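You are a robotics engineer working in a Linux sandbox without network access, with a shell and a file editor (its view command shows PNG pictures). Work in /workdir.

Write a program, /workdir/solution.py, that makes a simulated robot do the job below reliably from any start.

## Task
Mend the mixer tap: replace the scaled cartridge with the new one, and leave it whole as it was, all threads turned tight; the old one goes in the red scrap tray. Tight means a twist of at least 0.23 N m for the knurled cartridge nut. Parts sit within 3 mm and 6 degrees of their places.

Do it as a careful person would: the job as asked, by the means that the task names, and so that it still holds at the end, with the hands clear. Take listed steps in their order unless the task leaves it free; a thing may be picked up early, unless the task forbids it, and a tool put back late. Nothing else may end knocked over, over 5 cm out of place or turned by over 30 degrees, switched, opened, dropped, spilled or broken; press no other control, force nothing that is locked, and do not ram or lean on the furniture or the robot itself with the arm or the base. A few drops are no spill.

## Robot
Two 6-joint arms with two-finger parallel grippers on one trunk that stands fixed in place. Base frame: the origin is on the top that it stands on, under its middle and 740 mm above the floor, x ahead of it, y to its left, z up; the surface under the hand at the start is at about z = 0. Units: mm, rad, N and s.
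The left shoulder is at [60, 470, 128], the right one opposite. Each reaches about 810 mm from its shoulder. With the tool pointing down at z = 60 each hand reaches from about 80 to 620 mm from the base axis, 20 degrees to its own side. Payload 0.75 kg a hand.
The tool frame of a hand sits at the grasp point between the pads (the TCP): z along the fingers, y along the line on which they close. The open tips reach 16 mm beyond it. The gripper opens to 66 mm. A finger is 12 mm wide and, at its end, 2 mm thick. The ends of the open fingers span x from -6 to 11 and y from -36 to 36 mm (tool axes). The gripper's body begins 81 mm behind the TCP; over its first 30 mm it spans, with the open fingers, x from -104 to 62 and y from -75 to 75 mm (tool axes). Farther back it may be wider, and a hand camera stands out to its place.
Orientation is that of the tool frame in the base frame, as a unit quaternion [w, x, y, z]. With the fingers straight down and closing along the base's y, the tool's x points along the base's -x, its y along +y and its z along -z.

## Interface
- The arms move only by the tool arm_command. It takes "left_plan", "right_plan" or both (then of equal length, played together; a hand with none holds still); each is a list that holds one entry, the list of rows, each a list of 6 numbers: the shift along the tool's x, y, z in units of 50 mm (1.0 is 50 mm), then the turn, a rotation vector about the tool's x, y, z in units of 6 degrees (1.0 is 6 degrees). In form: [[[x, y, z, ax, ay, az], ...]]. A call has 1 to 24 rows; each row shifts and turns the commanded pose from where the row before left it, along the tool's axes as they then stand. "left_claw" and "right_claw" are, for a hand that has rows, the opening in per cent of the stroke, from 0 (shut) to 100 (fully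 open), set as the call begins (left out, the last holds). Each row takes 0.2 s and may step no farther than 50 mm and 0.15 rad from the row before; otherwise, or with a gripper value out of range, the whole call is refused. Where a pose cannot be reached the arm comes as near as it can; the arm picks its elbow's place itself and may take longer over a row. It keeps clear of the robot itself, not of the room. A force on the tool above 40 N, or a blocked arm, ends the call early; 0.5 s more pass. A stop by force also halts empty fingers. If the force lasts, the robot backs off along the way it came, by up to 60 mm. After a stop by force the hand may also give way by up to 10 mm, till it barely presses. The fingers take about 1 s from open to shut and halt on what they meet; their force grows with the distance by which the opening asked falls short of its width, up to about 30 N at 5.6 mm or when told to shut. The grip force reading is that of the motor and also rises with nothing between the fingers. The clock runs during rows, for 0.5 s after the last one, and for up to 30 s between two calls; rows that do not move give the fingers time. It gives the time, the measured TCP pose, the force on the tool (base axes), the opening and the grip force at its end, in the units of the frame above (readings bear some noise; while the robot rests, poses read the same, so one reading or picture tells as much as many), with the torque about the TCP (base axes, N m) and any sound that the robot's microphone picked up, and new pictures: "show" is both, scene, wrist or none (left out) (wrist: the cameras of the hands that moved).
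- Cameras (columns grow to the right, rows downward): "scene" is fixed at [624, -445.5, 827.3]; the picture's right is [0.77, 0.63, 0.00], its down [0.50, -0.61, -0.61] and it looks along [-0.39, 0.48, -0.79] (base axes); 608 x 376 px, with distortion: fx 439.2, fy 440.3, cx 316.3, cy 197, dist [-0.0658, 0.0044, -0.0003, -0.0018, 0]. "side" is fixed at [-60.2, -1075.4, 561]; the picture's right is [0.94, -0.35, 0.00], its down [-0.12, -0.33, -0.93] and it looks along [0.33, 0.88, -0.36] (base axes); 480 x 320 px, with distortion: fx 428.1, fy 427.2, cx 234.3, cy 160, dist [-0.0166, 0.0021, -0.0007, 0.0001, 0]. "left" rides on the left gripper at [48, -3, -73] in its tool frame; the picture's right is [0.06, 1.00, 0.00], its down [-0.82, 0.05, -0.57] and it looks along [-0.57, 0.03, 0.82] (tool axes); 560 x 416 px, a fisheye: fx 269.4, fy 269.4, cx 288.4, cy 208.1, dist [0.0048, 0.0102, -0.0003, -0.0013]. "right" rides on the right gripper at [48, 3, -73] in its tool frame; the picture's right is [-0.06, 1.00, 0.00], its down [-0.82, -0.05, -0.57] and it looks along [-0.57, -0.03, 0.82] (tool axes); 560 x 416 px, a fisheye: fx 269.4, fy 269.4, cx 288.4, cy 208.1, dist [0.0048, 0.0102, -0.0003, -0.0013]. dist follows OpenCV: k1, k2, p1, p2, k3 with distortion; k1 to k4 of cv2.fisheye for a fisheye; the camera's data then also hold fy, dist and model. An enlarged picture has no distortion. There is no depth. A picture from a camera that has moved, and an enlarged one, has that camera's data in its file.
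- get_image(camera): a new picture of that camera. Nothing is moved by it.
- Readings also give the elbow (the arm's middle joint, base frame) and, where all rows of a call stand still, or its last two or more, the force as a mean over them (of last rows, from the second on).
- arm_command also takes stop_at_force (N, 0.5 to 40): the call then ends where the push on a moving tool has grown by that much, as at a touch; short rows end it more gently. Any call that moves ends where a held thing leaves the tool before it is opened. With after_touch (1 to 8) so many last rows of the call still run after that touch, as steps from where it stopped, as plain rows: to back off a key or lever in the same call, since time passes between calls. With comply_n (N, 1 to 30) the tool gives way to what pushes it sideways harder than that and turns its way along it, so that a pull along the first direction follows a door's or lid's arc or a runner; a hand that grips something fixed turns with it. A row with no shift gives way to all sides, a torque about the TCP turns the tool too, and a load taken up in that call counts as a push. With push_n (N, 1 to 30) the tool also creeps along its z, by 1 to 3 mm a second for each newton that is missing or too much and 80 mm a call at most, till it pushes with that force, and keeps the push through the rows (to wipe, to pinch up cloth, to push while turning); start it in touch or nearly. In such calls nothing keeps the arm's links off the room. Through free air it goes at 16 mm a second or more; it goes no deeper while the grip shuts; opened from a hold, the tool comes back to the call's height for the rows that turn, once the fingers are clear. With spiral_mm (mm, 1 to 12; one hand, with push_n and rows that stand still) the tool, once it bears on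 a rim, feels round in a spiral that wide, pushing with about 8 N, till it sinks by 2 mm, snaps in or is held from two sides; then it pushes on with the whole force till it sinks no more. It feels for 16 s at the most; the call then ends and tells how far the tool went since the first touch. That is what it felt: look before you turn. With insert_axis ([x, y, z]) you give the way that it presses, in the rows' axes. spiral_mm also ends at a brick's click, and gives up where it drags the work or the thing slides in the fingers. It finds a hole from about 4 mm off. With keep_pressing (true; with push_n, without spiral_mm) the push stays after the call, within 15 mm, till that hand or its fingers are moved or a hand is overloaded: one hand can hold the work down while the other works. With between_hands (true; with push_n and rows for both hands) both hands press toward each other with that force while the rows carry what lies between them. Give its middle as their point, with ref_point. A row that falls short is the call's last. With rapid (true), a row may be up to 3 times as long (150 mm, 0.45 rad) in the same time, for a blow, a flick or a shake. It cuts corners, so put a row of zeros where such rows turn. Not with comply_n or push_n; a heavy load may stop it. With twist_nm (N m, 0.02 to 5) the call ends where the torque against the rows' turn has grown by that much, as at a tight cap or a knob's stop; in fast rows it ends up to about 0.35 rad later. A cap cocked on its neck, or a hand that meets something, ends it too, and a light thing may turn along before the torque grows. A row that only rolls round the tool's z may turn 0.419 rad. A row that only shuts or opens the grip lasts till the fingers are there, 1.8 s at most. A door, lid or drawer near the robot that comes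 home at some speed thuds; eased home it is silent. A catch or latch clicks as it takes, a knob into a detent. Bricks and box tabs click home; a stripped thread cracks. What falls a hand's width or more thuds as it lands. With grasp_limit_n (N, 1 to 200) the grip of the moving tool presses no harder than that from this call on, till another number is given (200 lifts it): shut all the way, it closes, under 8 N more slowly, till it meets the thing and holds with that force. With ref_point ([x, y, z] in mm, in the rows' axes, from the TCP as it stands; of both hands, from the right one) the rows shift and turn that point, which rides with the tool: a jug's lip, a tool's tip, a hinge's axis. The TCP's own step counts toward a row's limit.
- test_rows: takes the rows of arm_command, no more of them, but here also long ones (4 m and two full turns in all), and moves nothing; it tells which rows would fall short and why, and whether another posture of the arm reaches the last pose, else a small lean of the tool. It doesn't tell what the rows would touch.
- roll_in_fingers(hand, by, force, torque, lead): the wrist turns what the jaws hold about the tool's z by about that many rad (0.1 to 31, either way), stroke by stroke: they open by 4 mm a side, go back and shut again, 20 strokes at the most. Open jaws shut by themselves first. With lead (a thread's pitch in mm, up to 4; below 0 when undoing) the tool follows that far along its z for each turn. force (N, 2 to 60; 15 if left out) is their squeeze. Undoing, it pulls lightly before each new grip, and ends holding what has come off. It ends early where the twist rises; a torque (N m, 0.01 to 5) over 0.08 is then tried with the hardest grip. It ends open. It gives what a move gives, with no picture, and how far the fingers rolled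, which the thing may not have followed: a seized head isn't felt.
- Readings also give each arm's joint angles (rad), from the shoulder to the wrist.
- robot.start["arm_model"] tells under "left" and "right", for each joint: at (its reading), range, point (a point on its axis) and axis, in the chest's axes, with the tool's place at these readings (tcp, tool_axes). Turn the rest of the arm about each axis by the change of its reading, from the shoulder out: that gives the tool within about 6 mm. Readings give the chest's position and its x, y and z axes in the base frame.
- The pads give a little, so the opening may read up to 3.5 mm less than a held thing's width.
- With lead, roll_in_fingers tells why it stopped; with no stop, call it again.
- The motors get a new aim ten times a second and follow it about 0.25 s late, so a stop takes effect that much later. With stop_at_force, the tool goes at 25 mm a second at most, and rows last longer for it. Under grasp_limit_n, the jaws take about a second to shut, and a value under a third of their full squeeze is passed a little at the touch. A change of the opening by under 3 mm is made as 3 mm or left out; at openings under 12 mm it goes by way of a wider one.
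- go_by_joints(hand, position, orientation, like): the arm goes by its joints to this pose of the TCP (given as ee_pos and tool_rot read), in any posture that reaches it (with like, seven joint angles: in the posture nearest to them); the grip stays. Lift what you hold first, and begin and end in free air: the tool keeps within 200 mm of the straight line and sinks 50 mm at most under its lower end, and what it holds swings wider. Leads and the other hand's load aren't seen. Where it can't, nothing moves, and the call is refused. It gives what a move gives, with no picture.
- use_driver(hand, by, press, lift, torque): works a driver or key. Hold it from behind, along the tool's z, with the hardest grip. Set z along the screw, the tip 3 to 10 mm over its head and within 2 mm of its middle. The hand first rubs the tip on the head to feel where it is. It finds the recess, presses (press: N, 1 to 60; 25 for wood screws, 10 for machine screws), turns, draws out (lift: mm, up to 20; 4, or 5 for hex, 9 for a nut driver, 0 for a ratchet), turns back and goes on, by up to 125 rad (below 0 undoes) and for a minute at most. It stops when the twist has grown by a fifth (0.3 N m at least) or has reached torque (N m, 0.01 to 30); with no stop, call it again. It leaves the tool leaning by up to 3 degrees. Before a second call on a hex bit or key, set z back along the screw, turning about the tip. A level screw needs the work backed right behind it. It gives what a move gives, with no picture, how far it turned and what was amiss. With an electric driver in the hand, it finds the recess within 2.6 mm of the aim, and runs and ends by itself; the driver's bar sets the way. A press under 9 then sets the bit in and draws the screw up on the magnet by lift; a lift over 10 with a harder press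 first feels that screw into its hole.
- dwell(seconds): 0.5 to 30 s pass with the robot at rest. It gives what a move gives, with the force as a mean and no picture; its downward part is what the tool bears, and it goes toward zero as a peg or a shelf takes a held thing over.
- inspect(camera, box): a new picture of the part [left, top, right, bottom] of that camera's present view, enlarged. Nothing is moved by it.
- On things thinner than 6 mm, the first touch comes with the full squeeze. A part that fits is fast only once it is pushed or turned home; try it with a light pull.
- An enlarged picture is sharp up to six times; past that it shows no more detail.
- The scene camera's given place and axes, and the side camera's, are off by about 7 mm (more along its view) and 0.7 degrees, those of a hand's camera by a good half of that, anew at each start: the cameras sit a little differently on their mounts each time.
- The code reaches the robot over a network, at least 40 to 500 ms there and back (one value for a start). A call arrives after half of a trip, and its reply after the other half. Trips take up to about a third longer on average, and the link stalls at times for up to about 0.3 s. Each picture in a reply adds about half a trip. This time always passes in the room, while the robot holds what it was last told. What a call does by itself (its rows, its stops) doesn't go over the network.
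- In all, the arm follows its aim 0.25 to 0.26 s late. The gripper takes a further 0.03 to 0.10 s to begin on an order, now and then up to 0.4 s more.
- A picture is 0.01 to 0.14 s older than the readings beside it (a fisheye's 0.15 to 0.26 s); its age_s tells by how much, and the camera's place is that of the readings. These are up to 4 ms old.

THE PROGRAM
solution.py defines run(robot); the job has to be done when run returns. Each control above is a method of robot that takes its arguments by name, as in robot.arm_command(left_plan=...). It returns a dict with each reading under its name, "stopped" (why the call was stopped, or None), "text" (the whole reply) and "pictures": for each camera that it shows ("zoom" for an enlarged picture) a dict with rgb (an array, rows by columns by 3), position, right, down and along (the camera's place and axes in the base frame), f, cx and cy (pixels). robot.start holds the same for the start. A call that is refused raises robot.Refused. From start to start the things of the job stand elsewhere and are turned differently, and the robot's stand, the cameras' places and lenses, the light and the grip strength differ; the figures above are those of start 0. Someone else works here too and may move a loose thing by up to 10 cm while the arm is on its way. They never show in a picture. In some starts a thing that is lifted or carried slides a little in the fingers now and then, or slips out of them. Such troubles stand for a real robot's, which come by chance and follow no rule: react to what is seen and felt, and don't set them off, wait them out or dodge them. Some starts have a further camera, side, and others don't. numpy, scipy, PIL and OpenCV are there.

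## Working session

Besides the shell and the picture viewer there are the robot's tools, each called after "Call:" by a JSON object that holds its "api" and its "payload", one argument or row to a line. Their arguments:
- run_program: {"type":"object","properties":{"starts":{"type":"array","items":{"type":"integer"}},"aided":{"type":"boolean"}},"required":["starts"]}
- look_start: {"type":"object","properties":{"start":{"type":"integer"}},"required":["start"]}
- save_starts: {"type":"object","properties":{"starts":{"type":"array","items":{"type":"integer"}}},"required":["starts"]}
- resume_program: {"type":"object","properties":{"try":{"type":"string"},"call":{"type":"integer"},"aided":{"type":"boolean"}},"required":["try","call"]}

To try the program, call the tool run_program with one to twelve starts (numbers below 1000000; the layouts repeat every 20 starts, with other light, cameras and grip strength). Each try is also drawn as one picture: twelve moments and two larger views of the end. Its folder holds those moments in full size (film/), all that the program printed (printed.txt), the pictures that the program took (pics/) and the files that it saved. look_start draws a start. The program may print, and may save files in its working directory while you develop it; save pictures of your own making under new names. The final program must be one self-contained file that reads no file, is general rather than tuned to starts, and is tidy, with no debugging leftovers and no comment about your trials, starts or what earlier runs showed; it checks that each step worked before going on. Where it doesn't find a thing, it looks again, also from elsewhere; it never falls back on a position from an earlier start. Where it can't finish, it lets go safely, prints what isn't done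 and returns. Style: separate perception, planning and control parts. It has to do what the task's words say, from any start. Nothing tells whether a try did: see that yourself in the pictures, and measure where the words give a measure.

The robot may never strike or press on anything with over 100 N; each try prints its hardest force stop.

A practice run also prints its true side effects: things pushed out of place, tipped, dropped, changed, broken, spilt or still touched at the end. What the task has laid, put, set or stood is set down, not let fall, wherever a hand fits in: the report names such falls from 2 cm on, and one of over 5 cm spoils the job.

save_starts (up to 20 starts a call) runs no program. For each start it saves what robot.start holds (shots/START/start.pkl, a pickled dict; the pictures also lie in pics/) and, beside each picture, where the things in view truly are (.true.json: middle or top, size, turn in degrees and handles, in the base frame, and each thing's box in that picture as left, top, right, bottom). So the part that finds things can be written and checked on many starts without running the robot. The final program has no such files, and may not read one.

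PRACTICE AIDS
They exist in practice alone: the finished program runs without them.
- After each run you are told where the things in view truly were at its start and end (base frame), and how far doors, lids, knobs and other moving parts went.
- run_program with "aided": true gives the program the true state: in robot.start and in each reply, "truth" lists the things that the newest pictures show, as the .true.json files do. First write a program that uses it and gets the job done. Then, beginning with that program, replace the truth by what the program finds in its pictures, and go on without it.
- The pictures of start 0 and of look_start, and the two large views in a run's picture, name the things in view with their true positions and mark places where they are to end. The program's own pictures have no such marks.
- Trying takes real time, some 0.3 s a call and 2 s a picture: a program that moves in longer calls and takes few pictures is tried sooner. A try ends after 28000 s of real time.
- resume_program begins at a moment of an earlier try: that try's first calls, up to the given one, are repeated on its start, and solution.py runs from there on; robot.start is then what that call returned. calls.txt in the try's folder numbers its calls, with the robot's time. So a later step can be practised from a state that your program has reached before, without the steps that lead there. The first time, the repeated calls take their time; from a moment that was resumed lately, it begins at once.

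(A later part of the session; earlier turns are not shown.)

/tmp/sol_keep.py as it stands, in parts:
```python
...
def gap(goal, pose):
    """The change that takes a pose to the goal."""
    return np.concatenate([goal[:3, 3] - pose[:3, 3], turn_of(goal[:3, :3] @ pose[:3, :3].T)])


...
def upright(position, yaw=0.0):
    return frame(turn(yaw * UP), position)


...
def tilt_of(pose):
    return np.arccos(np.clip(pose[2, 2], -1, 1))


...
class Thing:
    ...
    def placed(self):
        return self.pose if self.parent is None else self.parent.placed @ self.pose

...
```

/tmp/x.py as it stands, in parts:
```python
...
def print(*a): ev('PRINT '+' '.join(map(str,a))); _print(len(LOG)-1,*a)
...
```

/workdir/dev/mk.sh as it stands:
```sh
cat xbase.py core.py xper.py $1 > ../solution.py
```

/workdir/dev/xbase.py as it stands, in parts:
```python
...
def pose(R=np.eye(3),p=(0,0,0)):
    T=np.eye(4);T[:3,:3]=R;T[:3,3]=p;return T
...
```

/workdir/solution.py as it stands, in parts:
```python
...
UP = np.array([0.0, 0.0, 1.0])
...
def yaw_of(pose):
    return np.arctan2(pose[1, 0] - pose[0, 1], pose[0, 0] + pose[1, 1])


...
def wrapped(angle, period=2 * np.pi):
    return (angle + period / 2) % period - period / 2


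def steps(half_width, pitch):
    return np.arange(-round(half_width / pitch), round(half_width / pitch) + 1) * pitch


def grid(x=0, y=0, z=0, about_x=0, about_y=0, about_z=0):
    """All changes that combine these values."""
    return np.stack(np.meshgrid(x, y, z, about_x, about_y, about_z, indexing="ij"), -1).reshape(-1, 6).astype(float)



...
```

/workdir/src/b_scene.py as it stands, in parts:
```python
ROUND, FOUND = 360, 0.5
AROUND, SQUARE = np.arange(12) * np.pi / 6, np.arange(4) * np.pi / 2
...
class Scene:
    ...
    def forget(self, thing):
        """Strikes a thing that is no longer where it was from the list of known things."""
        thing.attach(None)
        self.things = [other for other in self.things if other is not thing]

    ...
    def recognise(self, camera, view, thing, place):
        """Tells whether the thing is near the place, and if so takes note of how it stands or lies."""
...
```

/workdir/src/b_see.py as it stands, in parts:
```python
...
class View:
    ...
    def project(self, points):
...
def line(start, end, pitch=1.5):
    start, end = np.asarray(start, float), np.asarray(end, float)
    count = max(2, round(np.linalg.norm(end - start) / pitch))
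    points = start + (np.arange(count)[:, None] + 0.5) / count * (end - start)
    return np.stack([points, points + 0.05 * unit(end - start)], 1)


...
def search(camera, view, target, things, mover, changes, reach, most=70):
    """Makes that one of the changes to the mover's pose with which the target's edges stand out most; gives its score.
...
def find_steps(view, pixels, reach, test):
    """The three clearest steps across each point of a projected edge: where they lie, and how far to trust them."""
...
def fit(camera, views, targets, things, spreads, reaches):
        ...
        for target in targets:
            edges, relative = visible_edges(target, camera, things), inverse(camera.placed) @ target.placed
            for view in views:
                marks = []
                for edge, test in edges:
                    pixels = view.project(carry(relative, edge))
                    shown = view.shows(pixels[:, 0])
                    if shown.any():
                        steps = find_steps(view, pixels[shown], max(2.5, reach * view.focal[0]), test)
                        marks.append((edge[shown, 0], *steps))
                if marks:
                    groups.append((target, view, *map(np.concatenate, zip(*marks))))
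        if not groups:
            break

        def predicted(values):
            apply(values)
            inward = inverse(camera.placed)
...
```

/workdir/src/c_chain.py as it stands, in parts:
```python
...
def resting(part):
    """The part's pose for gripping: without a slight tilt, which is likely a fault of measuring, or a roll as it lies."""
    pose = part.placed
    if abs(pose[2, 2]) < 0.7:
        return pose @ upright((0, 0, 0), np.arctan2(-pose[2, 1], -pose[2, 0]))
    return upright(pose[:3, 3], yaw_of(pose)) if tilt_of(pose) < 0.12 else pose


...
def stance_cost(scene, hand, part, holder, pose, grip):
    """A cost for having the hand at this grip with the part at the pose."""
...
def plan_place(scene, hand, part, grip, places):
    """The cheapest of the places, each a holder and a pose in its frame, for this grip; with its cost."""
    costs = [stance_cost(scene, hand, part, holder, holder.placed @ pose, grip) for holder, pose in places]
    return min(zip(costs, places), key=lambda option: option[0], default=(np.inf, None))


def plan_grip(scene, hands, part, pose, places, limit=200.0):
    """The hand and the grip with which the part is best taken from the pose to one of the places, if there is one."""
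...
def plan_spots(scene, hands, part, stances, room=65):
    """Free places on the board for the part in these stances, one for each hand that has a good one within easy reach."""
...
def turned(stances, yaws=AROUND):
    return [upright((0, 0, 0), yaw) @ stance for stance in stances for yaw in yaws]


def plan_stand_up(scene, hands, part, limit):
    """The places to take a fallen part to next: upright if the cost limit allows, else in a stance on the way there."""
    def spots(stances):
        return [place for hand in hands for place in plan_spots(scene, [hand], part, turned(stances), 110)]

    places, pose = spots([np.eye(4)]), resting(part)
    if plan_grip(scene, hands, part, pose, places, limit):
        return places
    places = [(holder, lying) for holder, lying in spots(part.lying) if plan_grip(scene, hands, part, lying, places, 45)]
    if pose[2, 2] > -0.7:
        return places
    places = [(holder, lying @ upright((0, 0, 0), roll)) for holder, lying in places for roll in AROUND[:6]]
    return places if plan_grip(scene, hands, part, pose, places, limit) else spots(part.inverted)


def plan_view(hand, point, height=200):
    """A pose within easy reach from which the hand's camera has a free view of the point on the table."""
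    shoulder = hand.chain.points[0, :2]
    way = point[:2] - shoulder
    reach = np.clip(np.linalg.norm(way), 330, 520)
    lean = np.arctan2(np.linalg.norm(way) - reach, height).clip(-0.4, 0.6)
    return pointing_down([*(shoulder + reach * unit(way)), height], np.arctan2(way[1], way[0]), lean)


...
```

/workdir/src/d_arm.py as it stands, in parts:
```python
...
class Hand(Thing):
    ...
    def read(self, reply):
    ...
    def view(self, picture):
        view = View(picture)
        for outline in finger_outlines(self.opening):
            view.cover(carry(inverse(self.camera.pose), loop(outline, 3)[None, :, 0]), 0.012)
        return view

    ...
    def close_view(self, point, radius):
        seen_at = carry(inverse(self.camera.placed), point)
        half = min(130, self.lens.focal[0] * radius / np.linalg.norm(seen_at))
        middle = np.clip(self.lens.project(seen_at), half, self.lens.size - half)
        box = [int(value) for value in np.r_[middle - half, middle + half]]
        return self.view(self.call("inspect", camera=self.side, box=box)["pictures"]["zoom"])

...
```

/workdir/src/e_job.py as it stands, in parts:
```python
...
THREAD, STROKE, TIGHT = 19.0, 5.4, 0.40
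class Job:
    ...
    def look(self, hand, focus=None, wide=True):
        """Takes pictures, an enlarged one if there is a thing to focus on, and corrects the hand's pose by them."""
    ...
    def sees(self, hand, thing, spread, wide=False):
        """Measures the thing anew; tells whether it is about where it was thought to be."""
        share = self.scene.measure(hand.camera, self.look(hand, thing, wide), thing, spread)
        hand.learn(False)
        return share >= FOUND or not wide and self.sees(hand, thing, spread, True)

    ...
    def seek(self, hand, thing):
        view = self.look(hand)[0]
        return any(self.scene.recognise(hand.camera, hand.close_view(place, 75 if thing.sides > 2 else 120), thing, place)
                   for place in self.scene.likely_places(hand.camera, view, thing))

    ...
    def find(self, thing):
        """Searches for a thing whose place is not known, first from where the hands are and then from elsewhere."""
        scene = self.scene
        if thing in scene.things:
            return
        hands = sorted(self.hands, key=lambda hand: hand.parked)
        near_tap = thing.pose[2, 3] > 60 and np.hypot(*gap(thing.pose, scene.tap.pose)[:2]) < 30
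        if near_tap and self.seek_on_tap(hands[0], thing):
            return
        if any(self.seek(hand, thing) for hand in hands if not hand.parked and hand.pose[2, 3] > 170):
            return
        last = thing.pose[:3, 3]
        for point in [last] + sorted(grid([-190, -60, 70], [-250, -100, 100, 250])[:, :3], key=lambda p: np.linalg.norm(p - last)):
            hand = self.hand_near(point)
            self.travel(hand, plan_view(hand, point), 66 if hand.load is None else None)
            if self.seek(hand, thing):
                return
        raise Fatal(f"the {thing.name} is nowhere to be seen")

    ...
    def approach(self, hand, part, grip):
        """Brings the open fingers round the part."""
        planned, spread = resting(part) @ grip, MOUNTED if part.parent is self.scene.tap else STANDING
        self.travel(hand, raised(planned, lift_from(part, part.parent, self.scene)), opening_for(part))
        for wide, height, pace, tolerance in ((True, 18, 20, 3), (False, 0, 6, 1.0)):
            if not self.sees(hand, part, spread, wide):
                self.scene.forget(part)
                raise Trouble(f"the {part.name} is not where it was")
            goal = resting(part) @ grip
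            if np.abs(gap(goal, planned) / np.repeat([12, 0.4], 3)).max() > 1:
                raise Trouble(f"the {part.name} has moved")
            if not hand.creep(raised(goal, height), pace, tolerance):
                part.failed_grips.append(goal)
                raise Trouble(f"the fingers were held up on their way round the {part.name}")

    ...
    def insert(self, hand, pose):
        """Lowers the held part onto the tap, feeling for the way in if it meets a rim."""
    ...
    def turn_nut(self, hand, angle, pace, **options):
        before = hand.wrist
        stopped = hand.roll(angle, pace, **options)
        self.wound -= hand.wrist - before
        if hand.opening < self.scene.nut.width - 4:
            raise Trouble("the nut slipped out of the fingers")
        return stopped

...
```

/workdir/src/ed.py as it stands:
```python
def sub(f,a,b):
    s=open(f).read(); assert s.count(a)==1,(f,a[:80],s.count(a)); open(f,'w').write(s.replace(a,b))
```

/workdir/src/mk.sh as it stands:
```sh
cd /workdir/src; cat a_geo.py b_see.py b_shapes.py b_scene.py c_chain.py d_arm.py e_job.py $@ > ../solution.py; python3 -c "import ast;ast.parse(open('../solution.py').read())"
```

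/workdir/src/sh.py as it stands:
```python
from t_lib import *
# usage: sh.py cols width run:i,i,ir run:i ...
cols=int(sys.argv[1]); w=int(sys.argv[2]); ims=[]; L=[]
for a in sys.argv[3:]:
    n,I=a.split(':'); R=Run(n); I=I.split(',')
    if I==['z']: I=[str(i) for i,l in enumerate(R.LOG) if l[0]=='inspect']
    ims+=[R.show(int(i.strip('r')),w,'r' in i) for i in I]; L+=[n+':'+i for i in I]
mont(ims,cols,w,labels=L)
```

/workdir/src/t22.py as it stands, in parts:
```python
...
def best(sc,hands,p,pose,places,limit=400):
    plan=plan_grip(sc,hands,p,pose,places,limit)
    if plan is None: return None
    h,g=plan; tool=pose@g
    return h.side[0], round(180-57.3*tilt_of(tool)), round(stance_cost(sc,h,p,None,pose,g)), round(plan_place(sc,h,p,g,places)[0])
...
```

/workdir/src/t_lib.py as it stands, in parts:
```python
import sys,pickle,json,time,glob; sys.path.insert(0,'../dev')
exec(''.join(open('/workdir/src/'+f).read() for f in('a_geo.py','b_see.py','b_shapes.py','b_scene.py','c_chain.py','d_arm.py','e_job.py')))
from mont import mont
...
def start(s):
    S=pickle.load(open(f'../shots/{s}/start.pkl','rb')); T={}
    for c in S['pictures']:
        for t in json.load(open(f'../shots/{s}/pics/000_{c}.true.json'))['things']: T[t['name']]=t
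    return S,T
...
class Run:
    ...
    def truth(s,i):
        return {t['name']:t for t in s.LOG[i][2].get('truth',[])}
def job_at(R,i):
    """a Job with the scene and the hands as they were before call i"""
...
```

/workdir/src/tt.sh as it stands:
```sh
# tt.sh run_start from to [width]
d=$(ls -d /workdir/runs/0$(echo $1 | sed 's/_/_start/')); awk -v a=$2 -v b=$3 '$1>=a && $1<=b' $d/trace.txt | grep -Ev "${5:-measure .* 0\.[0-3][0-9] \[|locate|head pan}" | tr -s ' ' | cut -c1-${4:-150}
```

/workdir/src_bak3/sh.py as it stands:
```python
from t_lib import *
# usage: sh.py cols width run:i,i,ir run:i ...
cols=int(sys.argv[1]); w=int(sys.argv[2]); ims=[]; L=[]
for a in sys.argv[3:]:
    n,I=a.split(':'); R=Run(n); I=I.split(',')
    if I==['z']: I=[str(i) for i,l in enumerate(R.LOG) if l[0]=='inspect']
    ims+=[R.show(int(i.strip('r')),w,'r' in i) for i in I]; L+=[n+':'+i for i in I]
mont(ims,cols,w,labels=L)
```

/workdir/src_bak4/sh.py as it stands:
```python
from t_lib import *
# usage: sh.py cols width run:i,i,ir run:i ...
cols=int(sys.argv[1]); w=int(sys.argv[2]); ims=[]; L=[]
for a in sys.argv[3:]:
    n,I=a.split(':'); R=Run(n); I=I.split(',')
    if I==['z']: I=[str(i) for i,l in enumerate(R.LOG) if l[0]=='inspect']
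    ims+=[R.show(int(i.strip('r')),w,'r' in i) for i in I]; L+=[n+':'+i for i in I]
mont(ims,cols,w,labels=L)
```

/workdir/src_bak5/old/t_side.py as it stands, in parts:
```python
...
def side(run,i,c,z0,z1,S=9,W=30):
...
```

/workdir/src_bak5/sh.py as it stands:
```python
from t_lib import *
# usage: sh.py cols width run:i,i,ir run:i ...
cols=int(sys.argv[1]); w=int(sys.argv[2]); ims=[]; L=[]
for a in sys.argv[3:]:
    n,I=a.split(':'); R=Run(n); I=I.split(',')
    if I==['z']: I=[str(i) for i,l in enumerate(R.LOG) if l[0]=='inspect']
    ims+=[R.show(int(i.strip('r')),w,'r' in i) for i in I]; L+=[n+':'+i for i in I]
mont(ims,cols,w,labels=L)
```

```bash
cd /workdir/src; python3 sh.py 3 560 45_43:425,425r,431 ; cat > /tmp/s.py <<'EOF'
import sys; sys.path.insert(0,'/workdir/src')
from t22 import *
R=Run('45_41'); J=job_at(R,351); sc=J.scene; p=sc.nut
for h in J.hands: h.load=None
print([(t.name,t.placed[:3,3]) for t in sc.things])
def spots(stances):
    return [place for hand in J.hands for place in plan_spots(sc, [hand], p, turned(stances), 110)]
up=spots([np.eye(4)]); ly=spots(p.lying); inv=spots(p.inverted)
print([x[1][:2,3] for x in up[::12]])
print([best(sc,J.hands,p,l,up) for _,l in ly])
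good=[(h,l) for h,l in ly if plan_grip(sc,J.hands,p,l,up,45)]
print(best(sc,J.hands,p,resting(p),[(h,l@upright((0,0,0),r)) for h,l in good for r in AROUND[:6]]))
print(best(sc,J.hands,p,resting(p),[(h,l@upright((0,0,0),r)) for h,l in ly for r in AROUND[:6]]))
EOF
python3 /tmp/s.py
```

```text
[('board', array([0., 0., 0.])), ('tap', array([0.05, 0.3 , 0.  ])), ('lever', array([-39.2 , 221.23,   8.34])), ('cover', array([ 59.06, 279.98,   8.91])), ('scrap tray', array([ -65.31, -204.98,    9.  ])), ('new cartridge', array([  0.05,   0.3 , 101.  ])), ('old cartridge', array([ -65.45, -205.26,   12.52])), ('nut', array([ 59.65, 159.3 ,  35.08]))]
[array([ 60., 160.]), array([  80., -280.])]
[('l', 45, 90, 5), ('l', 45, 112, 5), ('l', 39, 86, 45), ('l', 39, 67, 45), ('l', 39, 33, 45), ('l', 45, 88, 5), ('l', 45, 74, 5), ('l', 39, 106, 45), ('r', 51, 115, 4), ('r', 51, 132, 4), ('l', 39, 79, 45), ('l', 39, 86, 45), ('r', 39, 89, 15), ('r', 39, 105, 15), ('r', 39, 74, 15), ('r', 51, 19, 4), ('r', 51, 31, 4), ('r', 51, 41, 4), ('r', 51, 66, 4), ('r', 51, 15, 4), ('r', 39, 1, 15), ('r', 51, 19, 4), ('r', 51, 68, 4), ('r', 51, 106, 4)]
('r', 45, 125, 31)
('l', 45, 21, 76)
```

View /workdir/v/a.png

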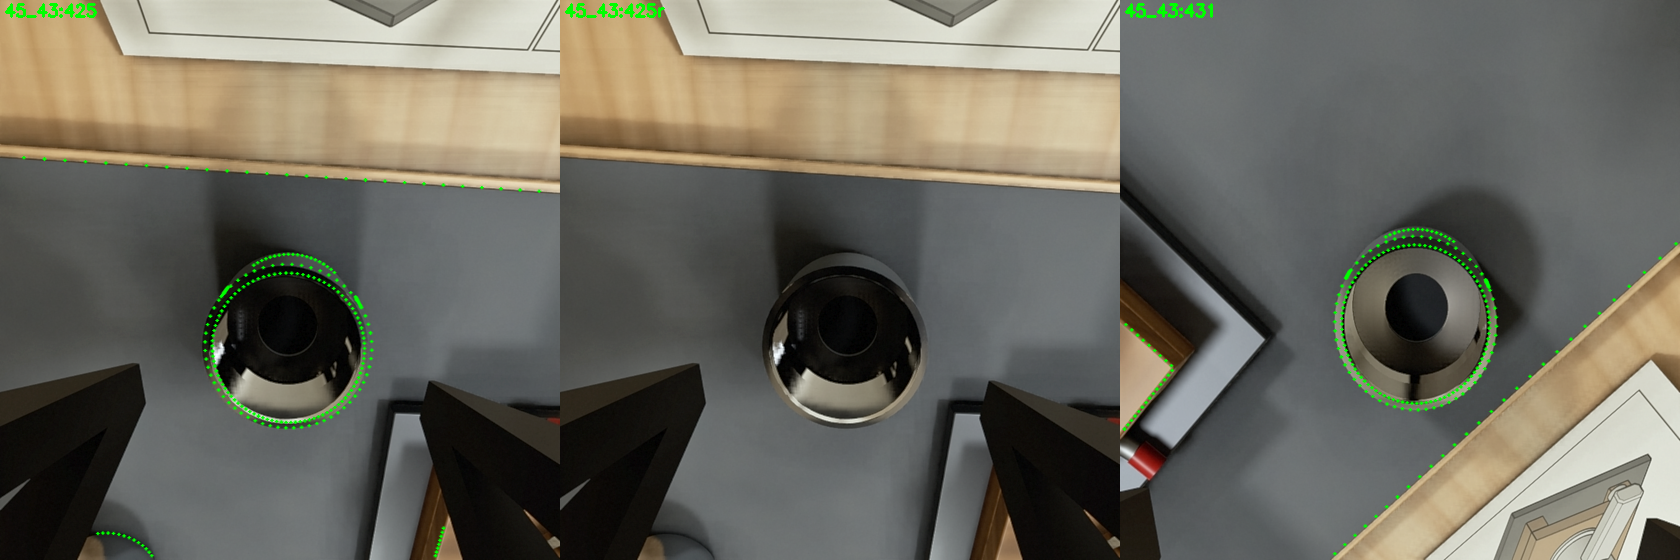

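```bash
cd /workdir/src; awk '$1>440' ../runs/045_start41/trace.txt | grep "move(nut)\|approach(\|inhand\|Trouble" | grep -v "move(nut" | cut -c1-150 | tr -s ' ' | head -30
```

```text
444 approach(left hand,nut,[0. 3.5 6.7])
463 measure nut 0.82 [ 60.5 159.9 91.9] y-5 t179.5 d[-0. -0.1 0.2 0.4 0.4 0. ] inhand [2.8 0.2 8.3]
476 PRINT Trouble: the nut still lies on its side
477 approach(left hand,nut,[ 3.5 -0. 6.7])
497 measure nut 0.83 [ 62.8 159.9 92.1] y-164 t179.6 d[ 0.5 1.4 -0.1 0.3 0.4 0. ] inhand [3.4 0.2 8.2]
509 approach(left hand,nut,[-0. -3.5 6.7])
529 measure nut 0.82 [ 62.5 159.9 91.3] y-81 t179.8 d[0.1 1.6 0.1 0.2 0.2 0. ] inhand [2.9 0.2 6.2]
541 approach(left hand,nut,[-3.5 0. 6.7])
561 measure nut 0.82 [ 62.4 178.1 92.8] y-120 t179.5 d[ 0. 0.3 0. 0.6 -0.5 0. ] inhand [2.5 0.3 7.4]
573 approach(left hand,nut,[-3.5 0. 6.7])
592 measure nut 0.83 [ 60.9 160.8 94.1] y-61 t178.9 d[ 0.1 -0.8 0.4 0.1 -0.6 0. ] inhand [1.3 0.2 6.9]
606 approach(left hand,nut,[-0. -3.5 6.7])
625 measure nut 0.82 [ 60.5 159.9 90.5] y61 t179.6 d[-0.1 -0.5 -0.1 0.2 0.1 0. ] inhand [3. 0.2 7.4]
636 PRINT Trouble: the nut still lies on its side
637 approach(left hand,nut,[-3.5 0. 6.7])
658 measure nut 0.85 [ 61.3 157.5 90.6] y-56 t179.6 d[-0.2 0.3 0.2 0.4 -0.1 0. ] inhand [2.7 0.2 6.3]
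671 approach(left hand,nut,[0. 3.5 6.7])
690 measure nut 0.81 [ 63.5 161.4 92.6] y-67 t179.5 d[-0.1 0.8 0. 0.2 0.3 0. ] inhand [3. 0.2 6.8]
703 approach(left hand,nut,[ 3.5 -0. 6.7])
722 measure nut 0.81 [ 61.1 159.9 91.8] y57 t179.0 d[-0.1 0.2 -0.3 0.2 1.1 0. ] inhand [3.7 0.2 7.9]
734 approach(left hand,nut,[-0. -3.5 6.7])
753 measure nut 0.81 [ 60.7 159.2 91.6] y-104 t179.0 d[0.1 0.5 0.1 0.6 0.6 0. ] inhand [2.7 0.2 8.7]
765 approach(left hand,nut,[-3.5 0. 6.7])
784 measure nut 0.82 [ 62.8 160. 91.9] y65 t179.5 d[-0. 0.1 -0.1 0.6 0.2 0. ] inhand [1.8 0.3 6.6]
798 PRINT Trouble: the nut still lies on its side
799 approach(left hand,nut,[0. 3.5 6.7])
817 measure nut 0.77 [ 60.1 160.2 93.9] y-106 t179.2 d[ 0.1 0.8 -0.2 0.2 0.6 0. ] inhand [1.9 0.2 7.7]
830 approach(left hand,nut,[-3.5 0. 6.7])
849 measure nut 0.81 [ 60. 159.5 92.4] y-139 t179.6 d[-0.1 -0.4 0.3 0.2 -0. 0. ] inhand [2.2 0.2 7.7]
860 approach(left hand,nut,[0. 3.5 6.7])
```

```bash
cd /workdir/src; python3 - <<'EOF'
from ed import sub
s=open('c_chain.py').read()
a=s.index('    places = [(holder, lying) for holder, lying in spots(part.lying)'); b=s.index('def plan_view')
s=s[:a]+'''    easy = [(holder, lying) for holder, lying in spots(part.lying) if plan_grip(scene, hands, part, lying, places, limit - 25)]
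    if pose[2, 2] > -0.7:
        return easy
    places = [(holder, lying @ upright((0, 0, 0), roll)) for holder, lying in easy for roll in AROUND[:6]]
    if plan_grip(scene, hands, part, pose, places, limit):
        return places
    return [(holder, inverted) for holder, inverted in spots(part.inverted)
            if not easy or min(np.hypot(*gap(inverted, lying)[:2]) for _, lying in easy) < part.height]


'''+s[b:]
open('c_chain.py','w').write(s)
sub('e_job.py','''            if not self.sees(hand, part, spread, wide):
                self.scene.forget(part)
''','''            if not self.sees(hand, part, spread, wide):
                part.failed_grips.append(planned)
                self.scene.forget(part)
''')
EOF
cat > /tmp/s.py <<'EOF'
import sys; sys.path.insert(0,'/workdir/src')
from t22 import *
R=Run('45_41'); J=job_at(R,351); sc=J.scene; p=sc.nut
for h in J.hands: h.load=None
for limit in range(70,200,30):
    if p.stands: break
    places=plan_stand_up(sc,J.hands,p,limit); pose=resting(p); h,g=plan_grip(sc,J.hands,p,pose,places); c=stance_cost(sc,h,p,None,pose,g); c2,(ho,po)=plan_place(sc,h,p,g,places); p.pose=ho.placed@po
    print(f'| {h.side[0]} {180-57.3*tilt_of(pose@g):.0f}deg c{c:.0f}+{c2:.0f} -> t{57.3*tilt_of(p.pose):.0f} {p.pose[:3,3]}')
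EOF
python3 /tmp/s.py; grep -n "Trouble\|follow_tap" ../runs/045_start45/trace.txt ../runs/045_start43/trace.txt| head -12; sh tt.sh 45_45 535 556 200; sh tt.sh 45_43 284 314 170 | grep -v creep
```

```text
| r 45deg c125+9 -> t180 [  80. -280.   35.]
| r 39deg c8+19 -> t90 [  80. -267.   29.]
| r 51deg c19+4 -> t0 [  80. -280.    9.]
../runs/045_start45/trace.txt:72:71 PRINT Trouble: the cover slipped out of the fingers
../runs/045_start45/trace.txt:202:234 PRINT Trouble: the new cartridge slipped out of the fingers
../runs/045_start45/trace.txt:426:554 PRINT Trouble: the lever does not sit in its place
../runs/045_start43/trace.txt:84:74 PRINT Trouble: the cover slipped out of the fingers
../runs/045_start43/trace.txt:232:284 PRINT Trouble: the nut slipped out of the fingers
../runs/045_start43/trace.txt:257:302 PRINT Trouble: the nut slipped out of the fingers
../runs/045_start43/trace.txt:277:313 PRINT Trouble: the nut is not where it was
../runs/045_start43/trace.txt:379:425 PRINT Trouble: the cover is not where it was
../runs/045_start43/trace.txt:398:436 PRINT Trouble: the cover is not where it was
../runs/045_start43/trace.txt:417:447 PRINT Trouble: the cover is not where it was
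../runs/045_start43/trace.txt:436:458 PRINT Trouble: the cover is not where it was
../runs/045_start43/trace.txt:455:469 PRINT Trouble: the cover is not where it was
536 measure lever 0.75 [ 6.6 3.1 183.7] y2 t1.0 d[-0.5 0.2 0.4 0. -0.4 -0.3] inhand [1.1 0.2 7.3]
536 insert(left hand,[ 0. 0. 145.])
538 creep [ 2.2 3.5 169. ] True: 4.4/15/1.4 0.3/8/1.1 1.3/1/0.9
540 measure lever 0.86 [ 3.2 2.7 169.8] y1 t0.7 d[-0.1 0.1 -0.1 -0.1 -0.2 -0.1] inhand [1.1 0.3 7.2]
542 creep [ 2.2 3.5 162. ] True: 1.2/8/0.8 0.7/5/1.0 0.6/1/1.5
548 creep [ 2.2 3.5 145.5] True: 0.6/18/1.5 0.3/17/1.6 0.8/14/1.5 0.6/9/1.7 0.8/7/1.9 1.1/2/1.9 1.3/0/2.0
549 set_fingers(64) -> 64.0 at [ 1.5 1. 166.2]
551 creep [ 1.5 1. 184.2] True: 0.0/-18/0.0 1.4/-10/0.4 0.5/1/0.4
552 creep [ 1.1 0.7 207.3] True: 0.0/-22/0.0 0.5/0/0.2
554 measure lever 0.59 [ 2.1 5.6 148.8] y-0 t2.3 d[-1. 1.2 3. 0.6 -0.1 -1.5]
554 PRINT Trouble: the lever does not sit in its place
554 recover()
555 set_fingers(66) -> 64.0 at [ 1.6 -0.1 207.6]
555 stand_up(lever)
555 move(lever)
555 pick(lever)
555 approach(left hand,lever,[ 1.7 -0.9 22.8])
556 travel(left hand,[ 3.8 4.7 211.6],64) miss [ 0.4 0.1 -0.3 0.1 0.3 0.2] q [ 1.06 0.48 0.94 -0.06 1.62 0.55]
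284 PRINT DROP nut [ 60. 230. 22.] tilt 0
284 PRINT Trouble: the nut slipped out of the fingers
284 recover()
285 set_fingers(25) -> 24.9 at [ 60.7 240.4 185.6]
285 stand_up(nut)
285 seek(left hand,nut)
288 measure nut 0.73 [ 59. 240.8 9. ] y-0 t0.0 d[-1. -0.2 0. 0. 0. -0. ]
288 measure nut 0.45 [ 62. 241. 35.] y0 t180.0 d[0. 0. 0. 0. 0. 0.]
288 recognise(camera,nut) [ 54. 231. 25.] True
288 move(nut)
288 pick(nut)
288 approach(left hand,nut,[ 3. 0. 24.5])
289 travel(left hand,[ 62. 240.8 88.5],64.4) miss [-1.4 1.1 -3.7 0.5 0.6 0.2] q [0.59 0.05 1.98 0.05 1.15 0.68]
292 measure nut 0.75 [ 58.7 240.6 9. ] y-0 t0.0 d[-0.3 -0.2 0. 0. 0. -0. ]
296 measure nut 0.80 [ 58.6 240.3 9. ] y-0 t0.0 d[-0.1 -0.3 0. 0. 0. -0. ]
300 set_fingers(0) -> 39.7 at [ 60.6 241. 32.3]
302 !! stopped in row 1 (left hand): the held thing left the tool; the commanded pose is now the measured one
302 PRINT Trouble: the nut slipped out of the fingers
302 recover()
303 set_fingers(25) -> 24.9 at [ 58.9 243.1 64.9]
305 stand_up(nut)
306 travel(left hand,[ 60.7 239.5 200. ],66) miss [ 0.1 -0.4 1.1 0.2 0.3 -0.2] q [ 0.6 -0.04 1.71 0.04 1.54 0.07]
306 seek(left hand,nut)
309 measure nut 0.79 [ 58. 245.4 9. ] y-0 t0.0 d[ 0. -0.6 0. 0. 0. -0. ]
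309 measure nut 0.46 [ 60. 246. 35.] y0 t180.0 d[0. 0. 0. 0. 0. 0.]
309 recognise(camera,nut) [ 54. 234. 25.] True
309 move(nut)
309 pick(nut)
309 approach(left hand,nut,[ 3. 0. 24.5])
310 travel(left hand,[ 61. 245.4 88.5],64.4) miss [-0.9 1.5 -2.7 0. 0.2 0.4] q [0.59 0.05 1.99 0.04 1.16 0.68]
313 PRINT Trouble: the nut is not where it was
313 recover()
314 set_fingers(66) -> 66.1 at [ 61. 244.1 89.2]
314 stand_up(nut)
```

```bash
cd /workdir/src; sh mk.sh; awk 'length>120{print FILENAME":"FNR": "length": "$0}' a_geo.py b_see.py b_shapes.py b_scene.py c_chain.py d_arm.py e_job.py; python3 -m pyflakes ../solution.py 2>&1 | head; python3 - <<'EOF'
import ast,re
s=open('/workdir/solution.py').read(); t=ast.parse(s)
names={n.name for n in ast.walk(t) if isinstance(n,(ast.FunctionDef,ast.ClassDef))}|{n.id for n in ast.walk(t) if isinstance(n,ast.Name) and isinstance(n.ctx,ast.Store)}|{n.attr for n in ast.walk(t) if isinstance(n,ast.Attribute) and isinstance(n.ctx,ast.Store)}
print([n for n in names if len(re.findall(r'\b'+n+r'\b',s))<2]); print(len(s.split('\n')))
EOF
```

```text
b_see.py:104: 121:     The edges of the underside count only in a view from the side or from below. The tint tells the solid from the board.
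b_see.py:129: 121:             half = np.sqrt(np.maximum(nearest ** 2 + ((radius + margin) ** 2 - (points[:, :2] ** 2).sum(1)) / square, 0))
b_see.py:131: 123:             hidden |= np.maximum(nearest - half, ends[:, 0]).clip(0) < np.minimum(nearest + half, ends[:, 1]).clip(None, 1)
b_see.py:143: 122:     """A shape at a pose in its parent's frame, or in the board's. It looks the same in sides positions about its axis."""
b_see.py:188: 126:         pixels = view.project(np.float32(edge[::stride, 0]) @ relatives[:, :3, :3].swapaxes(1, 2) + relatives[:, None, :3, 3])
b_see.py:212: 121:     """Adjusts the poses of the things in spreads, within about these spreads, till the targets' edges meet the pictures.
b_shapes.py:15: 128: TRAY = Shape(boxes=[(-42, -38, -55, 55, 0, 22), (38, 42, -55, 55, 0, 22), (-42, 42, -55, -51, 0, 22), (-42, 42, 51, 55, 0, 22)],
b_shapes.py:25: 121: LEVER = Shape(cylinders=[(20, 0.4, 20), (18, 0.4, 22)], boxes=[(-78, -10, -9, 9, 13, 20), (-78, -10, -6.5, 6.5, 13, 22)],
b_shapes.py:28: 123:                      (line((-75, 6.5, 22), (-22, 6.5, 22)), any_step), (line((-22, -6.5, 22), (-75, -6.5, 22)), any_step)],
b_scene.py:32: 124:         turned = 0 if self.sides == ROUND else abs(wrapped(yaw_of(self.pose), 2 * np.pi / self.sides)) / np.sqrt(self.sides)
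b_scene.py:105: 123:         """Shifts each of the poses by up to span to where the thing's edges stand out most; gives them, the best first."""
b_scene.py:113: 121:         """Fits the thing to the pictures, within about this spread, if it is there; gives the share of its edges met."""
b_scene.py:117: 123:         search(camera, views[-1], thing, self.things, thing, grid(*(steps(2.5 * s, 1) for s in spread[:3])), 0.8 * mm, 140)
c_chain.py:74: 130:                       [*np.linspace((-2, 10, 0, 3, 16), (-20, 19, 5, 25, -34), 5), (-24, 24, 6, 38, -45), (-27, 29, 7, 50, -55)]])
c_chain.py:93: 122:     """The part's pose for gripping: without a slight tilt, which is likely a fault of measuring, or a roll as it lies."""
c_chain.py:140: 129:         cost += sum(40 * max(0, 1 - np.linalg.norm(gap(tool, failed) / np.repeat([30, 0.6], 3))) for failed in part.failed_grips)
c_chain.py:150: 122:     """Free places on the board for the part in these stances, one for each hand that has a good one within easy reach."""
c_chain.py:153: 123:     costs = 0.02 * np.abs(spots[:, 1]) + (90 + room - np.linalg.norm(spots[:, :2] - scene.tap.pose[:2, 3], axis=1)).clip(0)
c_chain.py:178: 127:     easy = [(holder, lying) for holder, lying in spots(part.lying) if plan_grip(scene, hands, part, lying, places, limit - 25)]
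d_arm.py:42: 121:         """Takes the present pose, as a picture gave it, for the truth. A full view also tells of the joints' offsets."""
d_arm.py:127: 121:         aim, last = self.joints + torques / self.STIFFNESS + np.tanh(torques / 500) * self.PLAY, self.joints + self.slack
d_arm.py:137: 123:         """Moves through these joint angles, taking up the slack of each joint that turns back; tells if it was stopped."""
e_job.py:24: 121:         """Makes hands that take the board to be at this pose, and scores how well their own pictures agree with that."""
e_job.py:76: 122:             swings = [frame(turn([0, angle, 0]), PADS) @ frame(position=-PADS) @ part.pose for angle in steps(0.5, 0.125)]
e_job.py:83: 122:         return any(self.scene.recognise(hand.camera, hand.close_view(place, 75 if thing.sides > 2 else 120), thing, place)
e_job.py:112: 131:         for point in [last] + sorted(grid([-190, -60, 70], [-250, -100, 100, 250])[:, :3], key=lambda p: np.linalg.norm(p - last)):
e_job.py:252: 121:         """Takes the part to the best of the places, each a holder and a pose in its frame, and sees that it is there."""
e_job.py:335: 124:             if self.turn_nut(hand, -brisk, 0.12, twist_nm=0.15) or self.turn_nut(hand, brisk - STROKE, 0.03, twist_nm=0.12):
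python3.13: No module named pyflakes
[]
1530
```

```bash
cd /workdir/src; cp ../solution.py /tmp/before.py; python3 - <<'EOF'
from ed import sub
sub('b_see.py','''    The edges of the underside count only in a view from the side or from below. The tint tells the solid from the board.
''','''    The underside's edges count only in a view from the side or from below. The tint tells the solid from the board.
''')
sub('b_see.py','''            half = np.sqrt(np.maximum(nearest ** 2 + ((radius + margin) ** 2 - (points[:, :2] ** 2).sum(1)) / square, 0))
''','''            inside = (radius + margin) ** 2 - (points[:, :2] ** 2).sum(1)
            half = np.sqrt(np.maximum(nearest ** 2 + inside / square, 0))
''')
sub('b_see.py','''            hidden |= np.maximum(nearest - half, ends[:, 0]).clip(0) < np.minimum(nearest + half, ends[:, 1]).clip(None, 1)
''','''            enters, leaves = np.maximum(nearest - half, ends[:, 0]), np.minimum(nearest + half, ends[:, 1])
            hidden |= enters.clip(0) < leaves.clip(None, 1)
''')
sub('b_see.py','''"""A shape at a pose in its parent's frame, or in the board's. It looks the same in sides positions about its axis."""''','''"""A shape at a pose in its parent's frame, or in the board's. It looks alike in sides positions about its axis."""''')
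sub('b_see.py','''        pixels = view.project(np.float32(edge[::stride, 0]) @ relatives[:, :3, :3].swapaxes(1, 2) + relatives[:, None, :3, 3])
''','''        points = np.float32(edge[::stride, 0]) @ relatives[:, :3, :3].swapaxes(1, 2) + relatives[:, None, :3, 3]
        pixels = view.project(points)
''')
sub('b_see.py','''"""Adjusts the poses of the things in spreads, within about these spreads, till the targets' edges meet the pictures.''','''"""Adjusts the poses of the things in spreads, by about that much, till the targets' edges meet the pictures.''')
sub('b_see.py','''                        steps = find_steps(view, pixels[shown], max(2.5, reach * view.focal[0]), test)
                        marks.append((edge[shown, 0], *steps))''','''                        clearest = find_steps(view, pixels[shown], max(2.5, reach * view.focal[0]), test)
                        marks.append((edge[shown, 0], *clearest))''')
sub('b_shapes.py','''(38, 42, -55, 55, 0, 22), (-42, 42, -55, -51''','''(38, 42, -55, 55, 0, 22),
                    (-42, 42, -55, -51''')
sub('b_shapes.py','''(18, 0.4, 22)], boxes=''','''(18, 0.4, 22)],
              boxes=''')
sub('b_shapes.py','''any_step), (line((-22, -6.5, 22), (-75, -6.5, 22)), any_step)],''','''any_step),
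                     (line((-22, -6.5, 22), (-75, -6.5, 22)), any_step)],''')
sub('b_scene.py','''        turned = 0 if self.sides == ROUND else abs(wrapped(yaw_of(self.pose), 2 * np.pi / self.sides)) / np.sqrt(self.sides)
        off = self.pose[:3, 3] - self.rest * UP
        return np.hypot(*off[:2]) < 2.5 and off[2] < 2.5 and max(turned, tilt_of(self.pose)) < np.radians(4.5)''','''        yaw = 0 if self.sides == ROUND else abs(wrapped(yaw_of(self.pose), 2 * np.pi / self.sides))
        off, askew = self.pose[:3, 3] - self.rest * UP, max(yaw / np.sqrt(self.sides), tilt_of(self.pose))
        return np.hypot(*off[:2]) < 2.5 and off[2] < 2.5 and askew < np.radians(4.5)''')
sub('b_scene.py','''"""Shifts each of the poses by up to span to where the thing's edges stand out most; gives them, the best first."""''','''"""Shifts each pose by up to span to where the thing's edges stand out most; gives them, the best first."""''')
sub('b_scene.py','''"""Fits the thing to the pictures, within about this spread, if it is there; gives the share of its edges met."""''','''"""Fits the thing to the pictures, within about this spread, if it is there; gives the share of edges met."""''')
sub('b_scene.py','''        search(camera, views[-1], thing, self.things, thing, grid(*(steps(2.5 * s, 1) for s in spread[:3])), 0.8 * mm, 140)
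''','''        shifts = grid(*(steps(2.5 * doubt, 1) for doubt in spread[:3]))
        search(camera, views[-1], thing, self.things, thing, shifts, 0.8 * mm, 140)
''')
sub('c_chain.py','''(-20, 19, 5, 25, -34), 5), (-24''','''(-20, 19, 5, 25, -34), 5),
                       (-24''')
sub('c_chain.py','''"""The part's pose for gripping: without a slight tilt, which is likely a fault of measuring, or a roll as it lies."""''','''"""The part's pose for gripping: without a slight tilt, likely a fault of measuring, or a roll as it lies."""''')
sub('c_chain.py','''        cost += sum(40 * max(0, 1 - np.linalg.norm(gap(tool, failed) / np.repeat([30, 0.6], 3))) for failed in part.failed_grips)
''','''        for failed in part.failed_grips:
            cost += 40 * max(0, 1 - np.linalg.norm(gap(tool, failed) / np.repeat([30, 0.6], 3)))
''')
sub('c_chain.py','''"""Free places on the board for the part in these stances, one for each hand that has a good one within easy reach."""''','''"""Free places on the board for the part in these stances, one for each hand that has a good one in easy reach."""''')
sub('c_chain.py','''    costs = 0.02 * np.abs(spots[:, 1]) + (90 + room - np.linalg.norm(spots[:, :2] - scene.tap.pose[:2, 3], axis=1)).clip(0)
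''','''    from_tap = np.linalg.norm(spots[:, :2] - scene.tap.pose[:2, 3], axis=1)
    costs = 0.02 * np.abs(spots[:, 1]) + (90 + room - from_tap).clip(0)
''')
sub('c_chain.py','''in spots(part.lying) if plan_grip(''','''in spots(part.lying)
            if plan_grip(''')
sub('d_arm.py','''"""Takes the present pose, as a picture gave it, for the truth. A full view also tells of the joints' offsets."""''','''"""Takes the present pose, as a picture gave it, for right. A full view also tells of the joints' offsets."""''')
sub('d_arm.py','''        aim, last = self.joints + torques / self.STIFFNESS + np.tanh(torques / 500) * self.PLAY, self.joints + self.slack
''','''        last = self.joints + self.slack
        aim = self.joints + torques / self.STIFFNESS + np.tanh(torques / 500) * self.PLAY
''')
sub('d_arm.py','''"""Moves through these joint angles, taking up the slack of each joint that turns back; tells if it was stopped."""''','''"""Moves through these joint angles, taking up the slack of joints that turn back; tells if it was stopped."""''')
sub('e_job.py','''"""Makes hands that take the board to be at this pose, and scores how well their own pictures agree with that."""''','''"""Makes hands that take the board to be at this pose, and scores how well their own pictures agree."""''')
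sub('e_job.py','''@ part.pose for angle in steps(0.5, 0.125)]''','''@ part.pose
                      for angle in steps(0.5, 0.125)]''')
sub('e_job.py','''        view = self.look(hand)[0]
        return any(self.scene.recognise(hand.camera, hand.close_view(place, 75 if thing.sides > 2 else 120), thing, place)''','''        view, radius = self.look(hand)[0], 75 if thing.sides > 2 else 120
        return any(self.scene.recognise(hand.camera, hand.close_view(place, radius), thing, place)''')
sub('e_job.py','''        last = thing.pose[:3, 3]
        for point in [last] + sorted(grid([-190, -60, 70], [-250, -100, 100, 250])[:, :3], key=lambda p: np.linalg.norm(p - last)):''','''        last, points = thing.pose[:3, 3], grid([-190, -60, 70], [-250, -100, 100, 250])[:, :3]
        for point in [last] + sorted(points, key=lambda point: np.linalg.norm(point - last)):''')
sub('e_job.py','''"""Takes the part to the best of the places, each a holder and a pose in its frame, and sees that it is there."""''','''"""Takes the part to the best of the places, each a holder and a pose in its frame, and sees it there."""''')
sub('e_job.py','''            if self.turn_nut(hand, -brisk, 0.12, twist_nm=0.15) or self.turn_nut(hand, brisk - STROKE, 0.03, twist_nm=0.12):
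                return''','''            if (self.turn_nut(hand, -brisk, 0.12, twist_nm=0.15)
                    or self.turn_nut(hand, brisk - STROKE, 0.03, twist_nm=0.12)):
                return''')
EOF
sh mk.sh; awk 'length>120{print FNR": "length": "$0}' ../solution.py; grep -n -i "start\b\|trial\|run [0-9]\|debug\|open(\|print(" ../solution.py | cut -c1-140; python3 - <<'EOF'
s=open('/workdir/solution.py').read()
import re
print([m.start() for m in re.finditer(r'\n\n\n\n',s)])
EOF
python3 t13.py quick | head -3; python3 t18.py cover,lever,nut,new,old 044
```

```text
175:def line(start, end, pitch=1.5):
176:    start, end = np.asarray(start, float), np.asarray(end, float)
177:    count = max(2, round(np.linalg.norm(end - start) / pitch))
178:    points = start + (np.arange(count)[:, None] + 0.5) / count * (end - start)
179:    return np.stack([points, points + 0.05 * unit(end - start)], 1)
284:    start, edges, width = mover.pose, visible_edges(target, camera, things), max(1.5, reach * view.focal[0])
286:    mover.pose = nudged(start, changes)
656:    def __init__(self, start, side, base):
657:        model = start["arm_model"][side]
659:        chest = base @ frame(np.transpose(start["chest axes"]), start["chest position"])
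844:    start, (end, miss) = hand.joints, hand.chain.solve(goal)
852:    least, options = min(4, room([start]) - 1), []
853:    needed = max(least, min(ROOM, room([start]) - 1, room([end]) - 1))
856:                  for pose, joints in ((hand.pose, start), (goal, end))]
857:        corners, path = [start, *lifted, end], []
884:        self.nominal, self.chain = Chain(robot.start, side, base), Chain(robot.start, side, base)
1008:            start = joints = self.joints
1016:            moved = np.abs(self.joints - start) > 1.5e-3
1100:        reply = self.robot.start
1245:        holder, start = part.parent, part.placed
1252:        if holder is scene.tap and not self.loosen(hand, start):
1253:            hand.creep(start, 6)
1256:        if not hand.creep(raised(start, lift_from(part, holder, scene)), 10 if holder is scene.tap else 30):
1260:    def loosen(self, hand, start):
1263:            return hand.creep(raised(start, 6), 4)
1265:        if hand.load.placed[2, 3] > start[2, 3] + 4:
1506:                print("Trouble:", trouble)
1533:            print("The tap is mended.")
1535:            print(f"Giving up: {reason}. Not done:", ", ".join(step[0] for step in plan))
1539:            print("The hands could not be withdrawn.")
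[3072]
failed []
base [ 7.52 10.61 13.83] [1003, '35_83', 1001]
yaw [0.23 1.13 1.79] [37, '35_79', 1003]
cover board 40 old [0.   0.77 0.89] new [0.   0.77 0.89]  change [0. 0.] [0. 0.] ['44_101:385', '44_105:402', '44_105:405']
cover hand 37 old [0.4  0.79 0.9 ] new [0.43 0.8  0.9 ]  change [0.   9.81] [ 0.  28.5] ['44_103:396', '44_103:399', '44_104:403']
cover tap 36 old [0.69 0.78 0.86] new [0.69 0.78 0.86] z [-0.81 -0.22  0.04  0.53  1.1 ] xy [0.7  1.2  2.41] tilt [0.46 1.04 1.62] change [0. 0.] [0. 0.] ['44_96:410', '44_98:431', '44_100:54']
lever board 37 old [0.01 0.72 0.81] new [0.01 0.72 0.81]  change [0. 0.] [0. 0.] ['44_104:436', '44_101:446', '44_96:42']
lever hand 36 old [0.61 0.69 0.75] new [0.61 0.68 0.75]  change [0. 0.] [0. 0.] ['44_99:472', '44_103:446', '44_97:433']
lever tap 59 old [0.65 0.74 0.83] new [0.65 0.74 0.83] z [-0.71 -0.44  0.2   1.25  1.85] xy [0.34 0.8  1.43] tilt [0.35 0.61 1.  ] change [0.   0.06] [0.  0.4] ['44_101:485', '44_101:12', '44_96:458']
new cartridge board 24 old [0.76 0.79 0.89] new [0.76 0.79 0.89]  change [0. 0.] [0. 0.] ['44_103:221', '44_101:230', '44_101:234']
new cartridge hand 24 old [0.57 0.7  0.85] new [0.57 0.7  0.85]  change [0. 0.] [0. 0.] ['44_98:250', '44_98:246', '44_96:240']
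new cartridge tap 12 old [0.8  0.83 0.86] new [0.8  0.83 0.86] z [-1.08 -0.99 -0.32  0.12  0.37] xy [0.37 0.75 1.09] tilt [0.55 0.82 0.94] change [0. 0.] [0. 0.] ['44_103:258', '44_107:271', '44_105:268']
nut board 36 old [0.62 0.71 0.82] new [0.62 0.71 0.82]  change [0. 0.] [0. 0.] ['44_101:270', '44_99:292', '44_96:179']
nut hand 37 old [0.76 0.81 0.86] new [0.76 0.81 0.86]  change [0. 0.] [0. 0.] ['44_96:167', '44_100:184', '44_99:308']
nut tap 192 old [0.64 0.76 0.86] new [0.16 0.73 0.86] z [-0.4   0.14  2.67  5.05  6.93] xy [0.12 0.32 1.62] tilt [0.   0.18 2.31] change [0.  1.9] [0.   1.91] ['44_101:367', '44_98:348', '44_98:92']
old cartridge board 12 old [0.79 0.8  0.86] new [0.79 0.8  0.86]  change [0. 0.] [0. 0.] ['44_97:218', '44_98:222', '44_100:236']
old cartridge hand 12 old [0.75 0.78 0.83] new [0.75 0.79 0.84]  change [0. 0.] [0. 0.] ['44_100:223', '44_102:220', '44_98:211']
old cartridge tap 24 old [0.67 0.71 0.81] new [0.67 0.72 0.81] z [-0.65 -0.58 -0.2   0.76  1.11] xy [0.51 1.22 1.47] tilt [0.7  0.97 1.14] change [0. 0.] [0. 0.] ['44_96:188', '44_101:190', '44_96:185']
```

```bash
cd /workdir/src; python3 - <<'EOF'
s=open('a_geo.py').read().rstrip('\n')+'\n'; open('a_geo.py','w').write(s)
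EOF
sh mk.sh; python3 - <<'EOF'
import re
s=open('/workdir/solution.py').read(); print(re.findall(r'\n\n\n\n',s), 'pickle' in s, len(s.split('\n')))
EOF
sed -n 95,108p ../solution.py; tail -5 ../solution.py; rm -rf ../src_bak5; cp -r /workdir/src /workdir/src_bak5; cp ../solution.py /workdir/src_bak5/final.py
```

```text
[] False 1542


def grid(x=0, y=0, z=0, about_x=0, about_y=0, about_z=0):
    """All changes that combine these values."""
    return np.stack(np.meshgrid(x, y, z, about_x, about_y, about_z, indexing="ij"), -1).reshape(-1, 6).astype(float)

# ----------------------------------------------------------------------------------------------------------------------
# Perception: pictures, shapes, and fitting the shapes' edges to the pictures
# ----------------------------------------------------------------------------------------------------------------------

class View:
    """One picture with its lens. Points are given in the camera's frame."""

    def __init__(self, picture):
            print("The hands could not be withdrawn.")


def run(robot):
    Job(robot).run()
```

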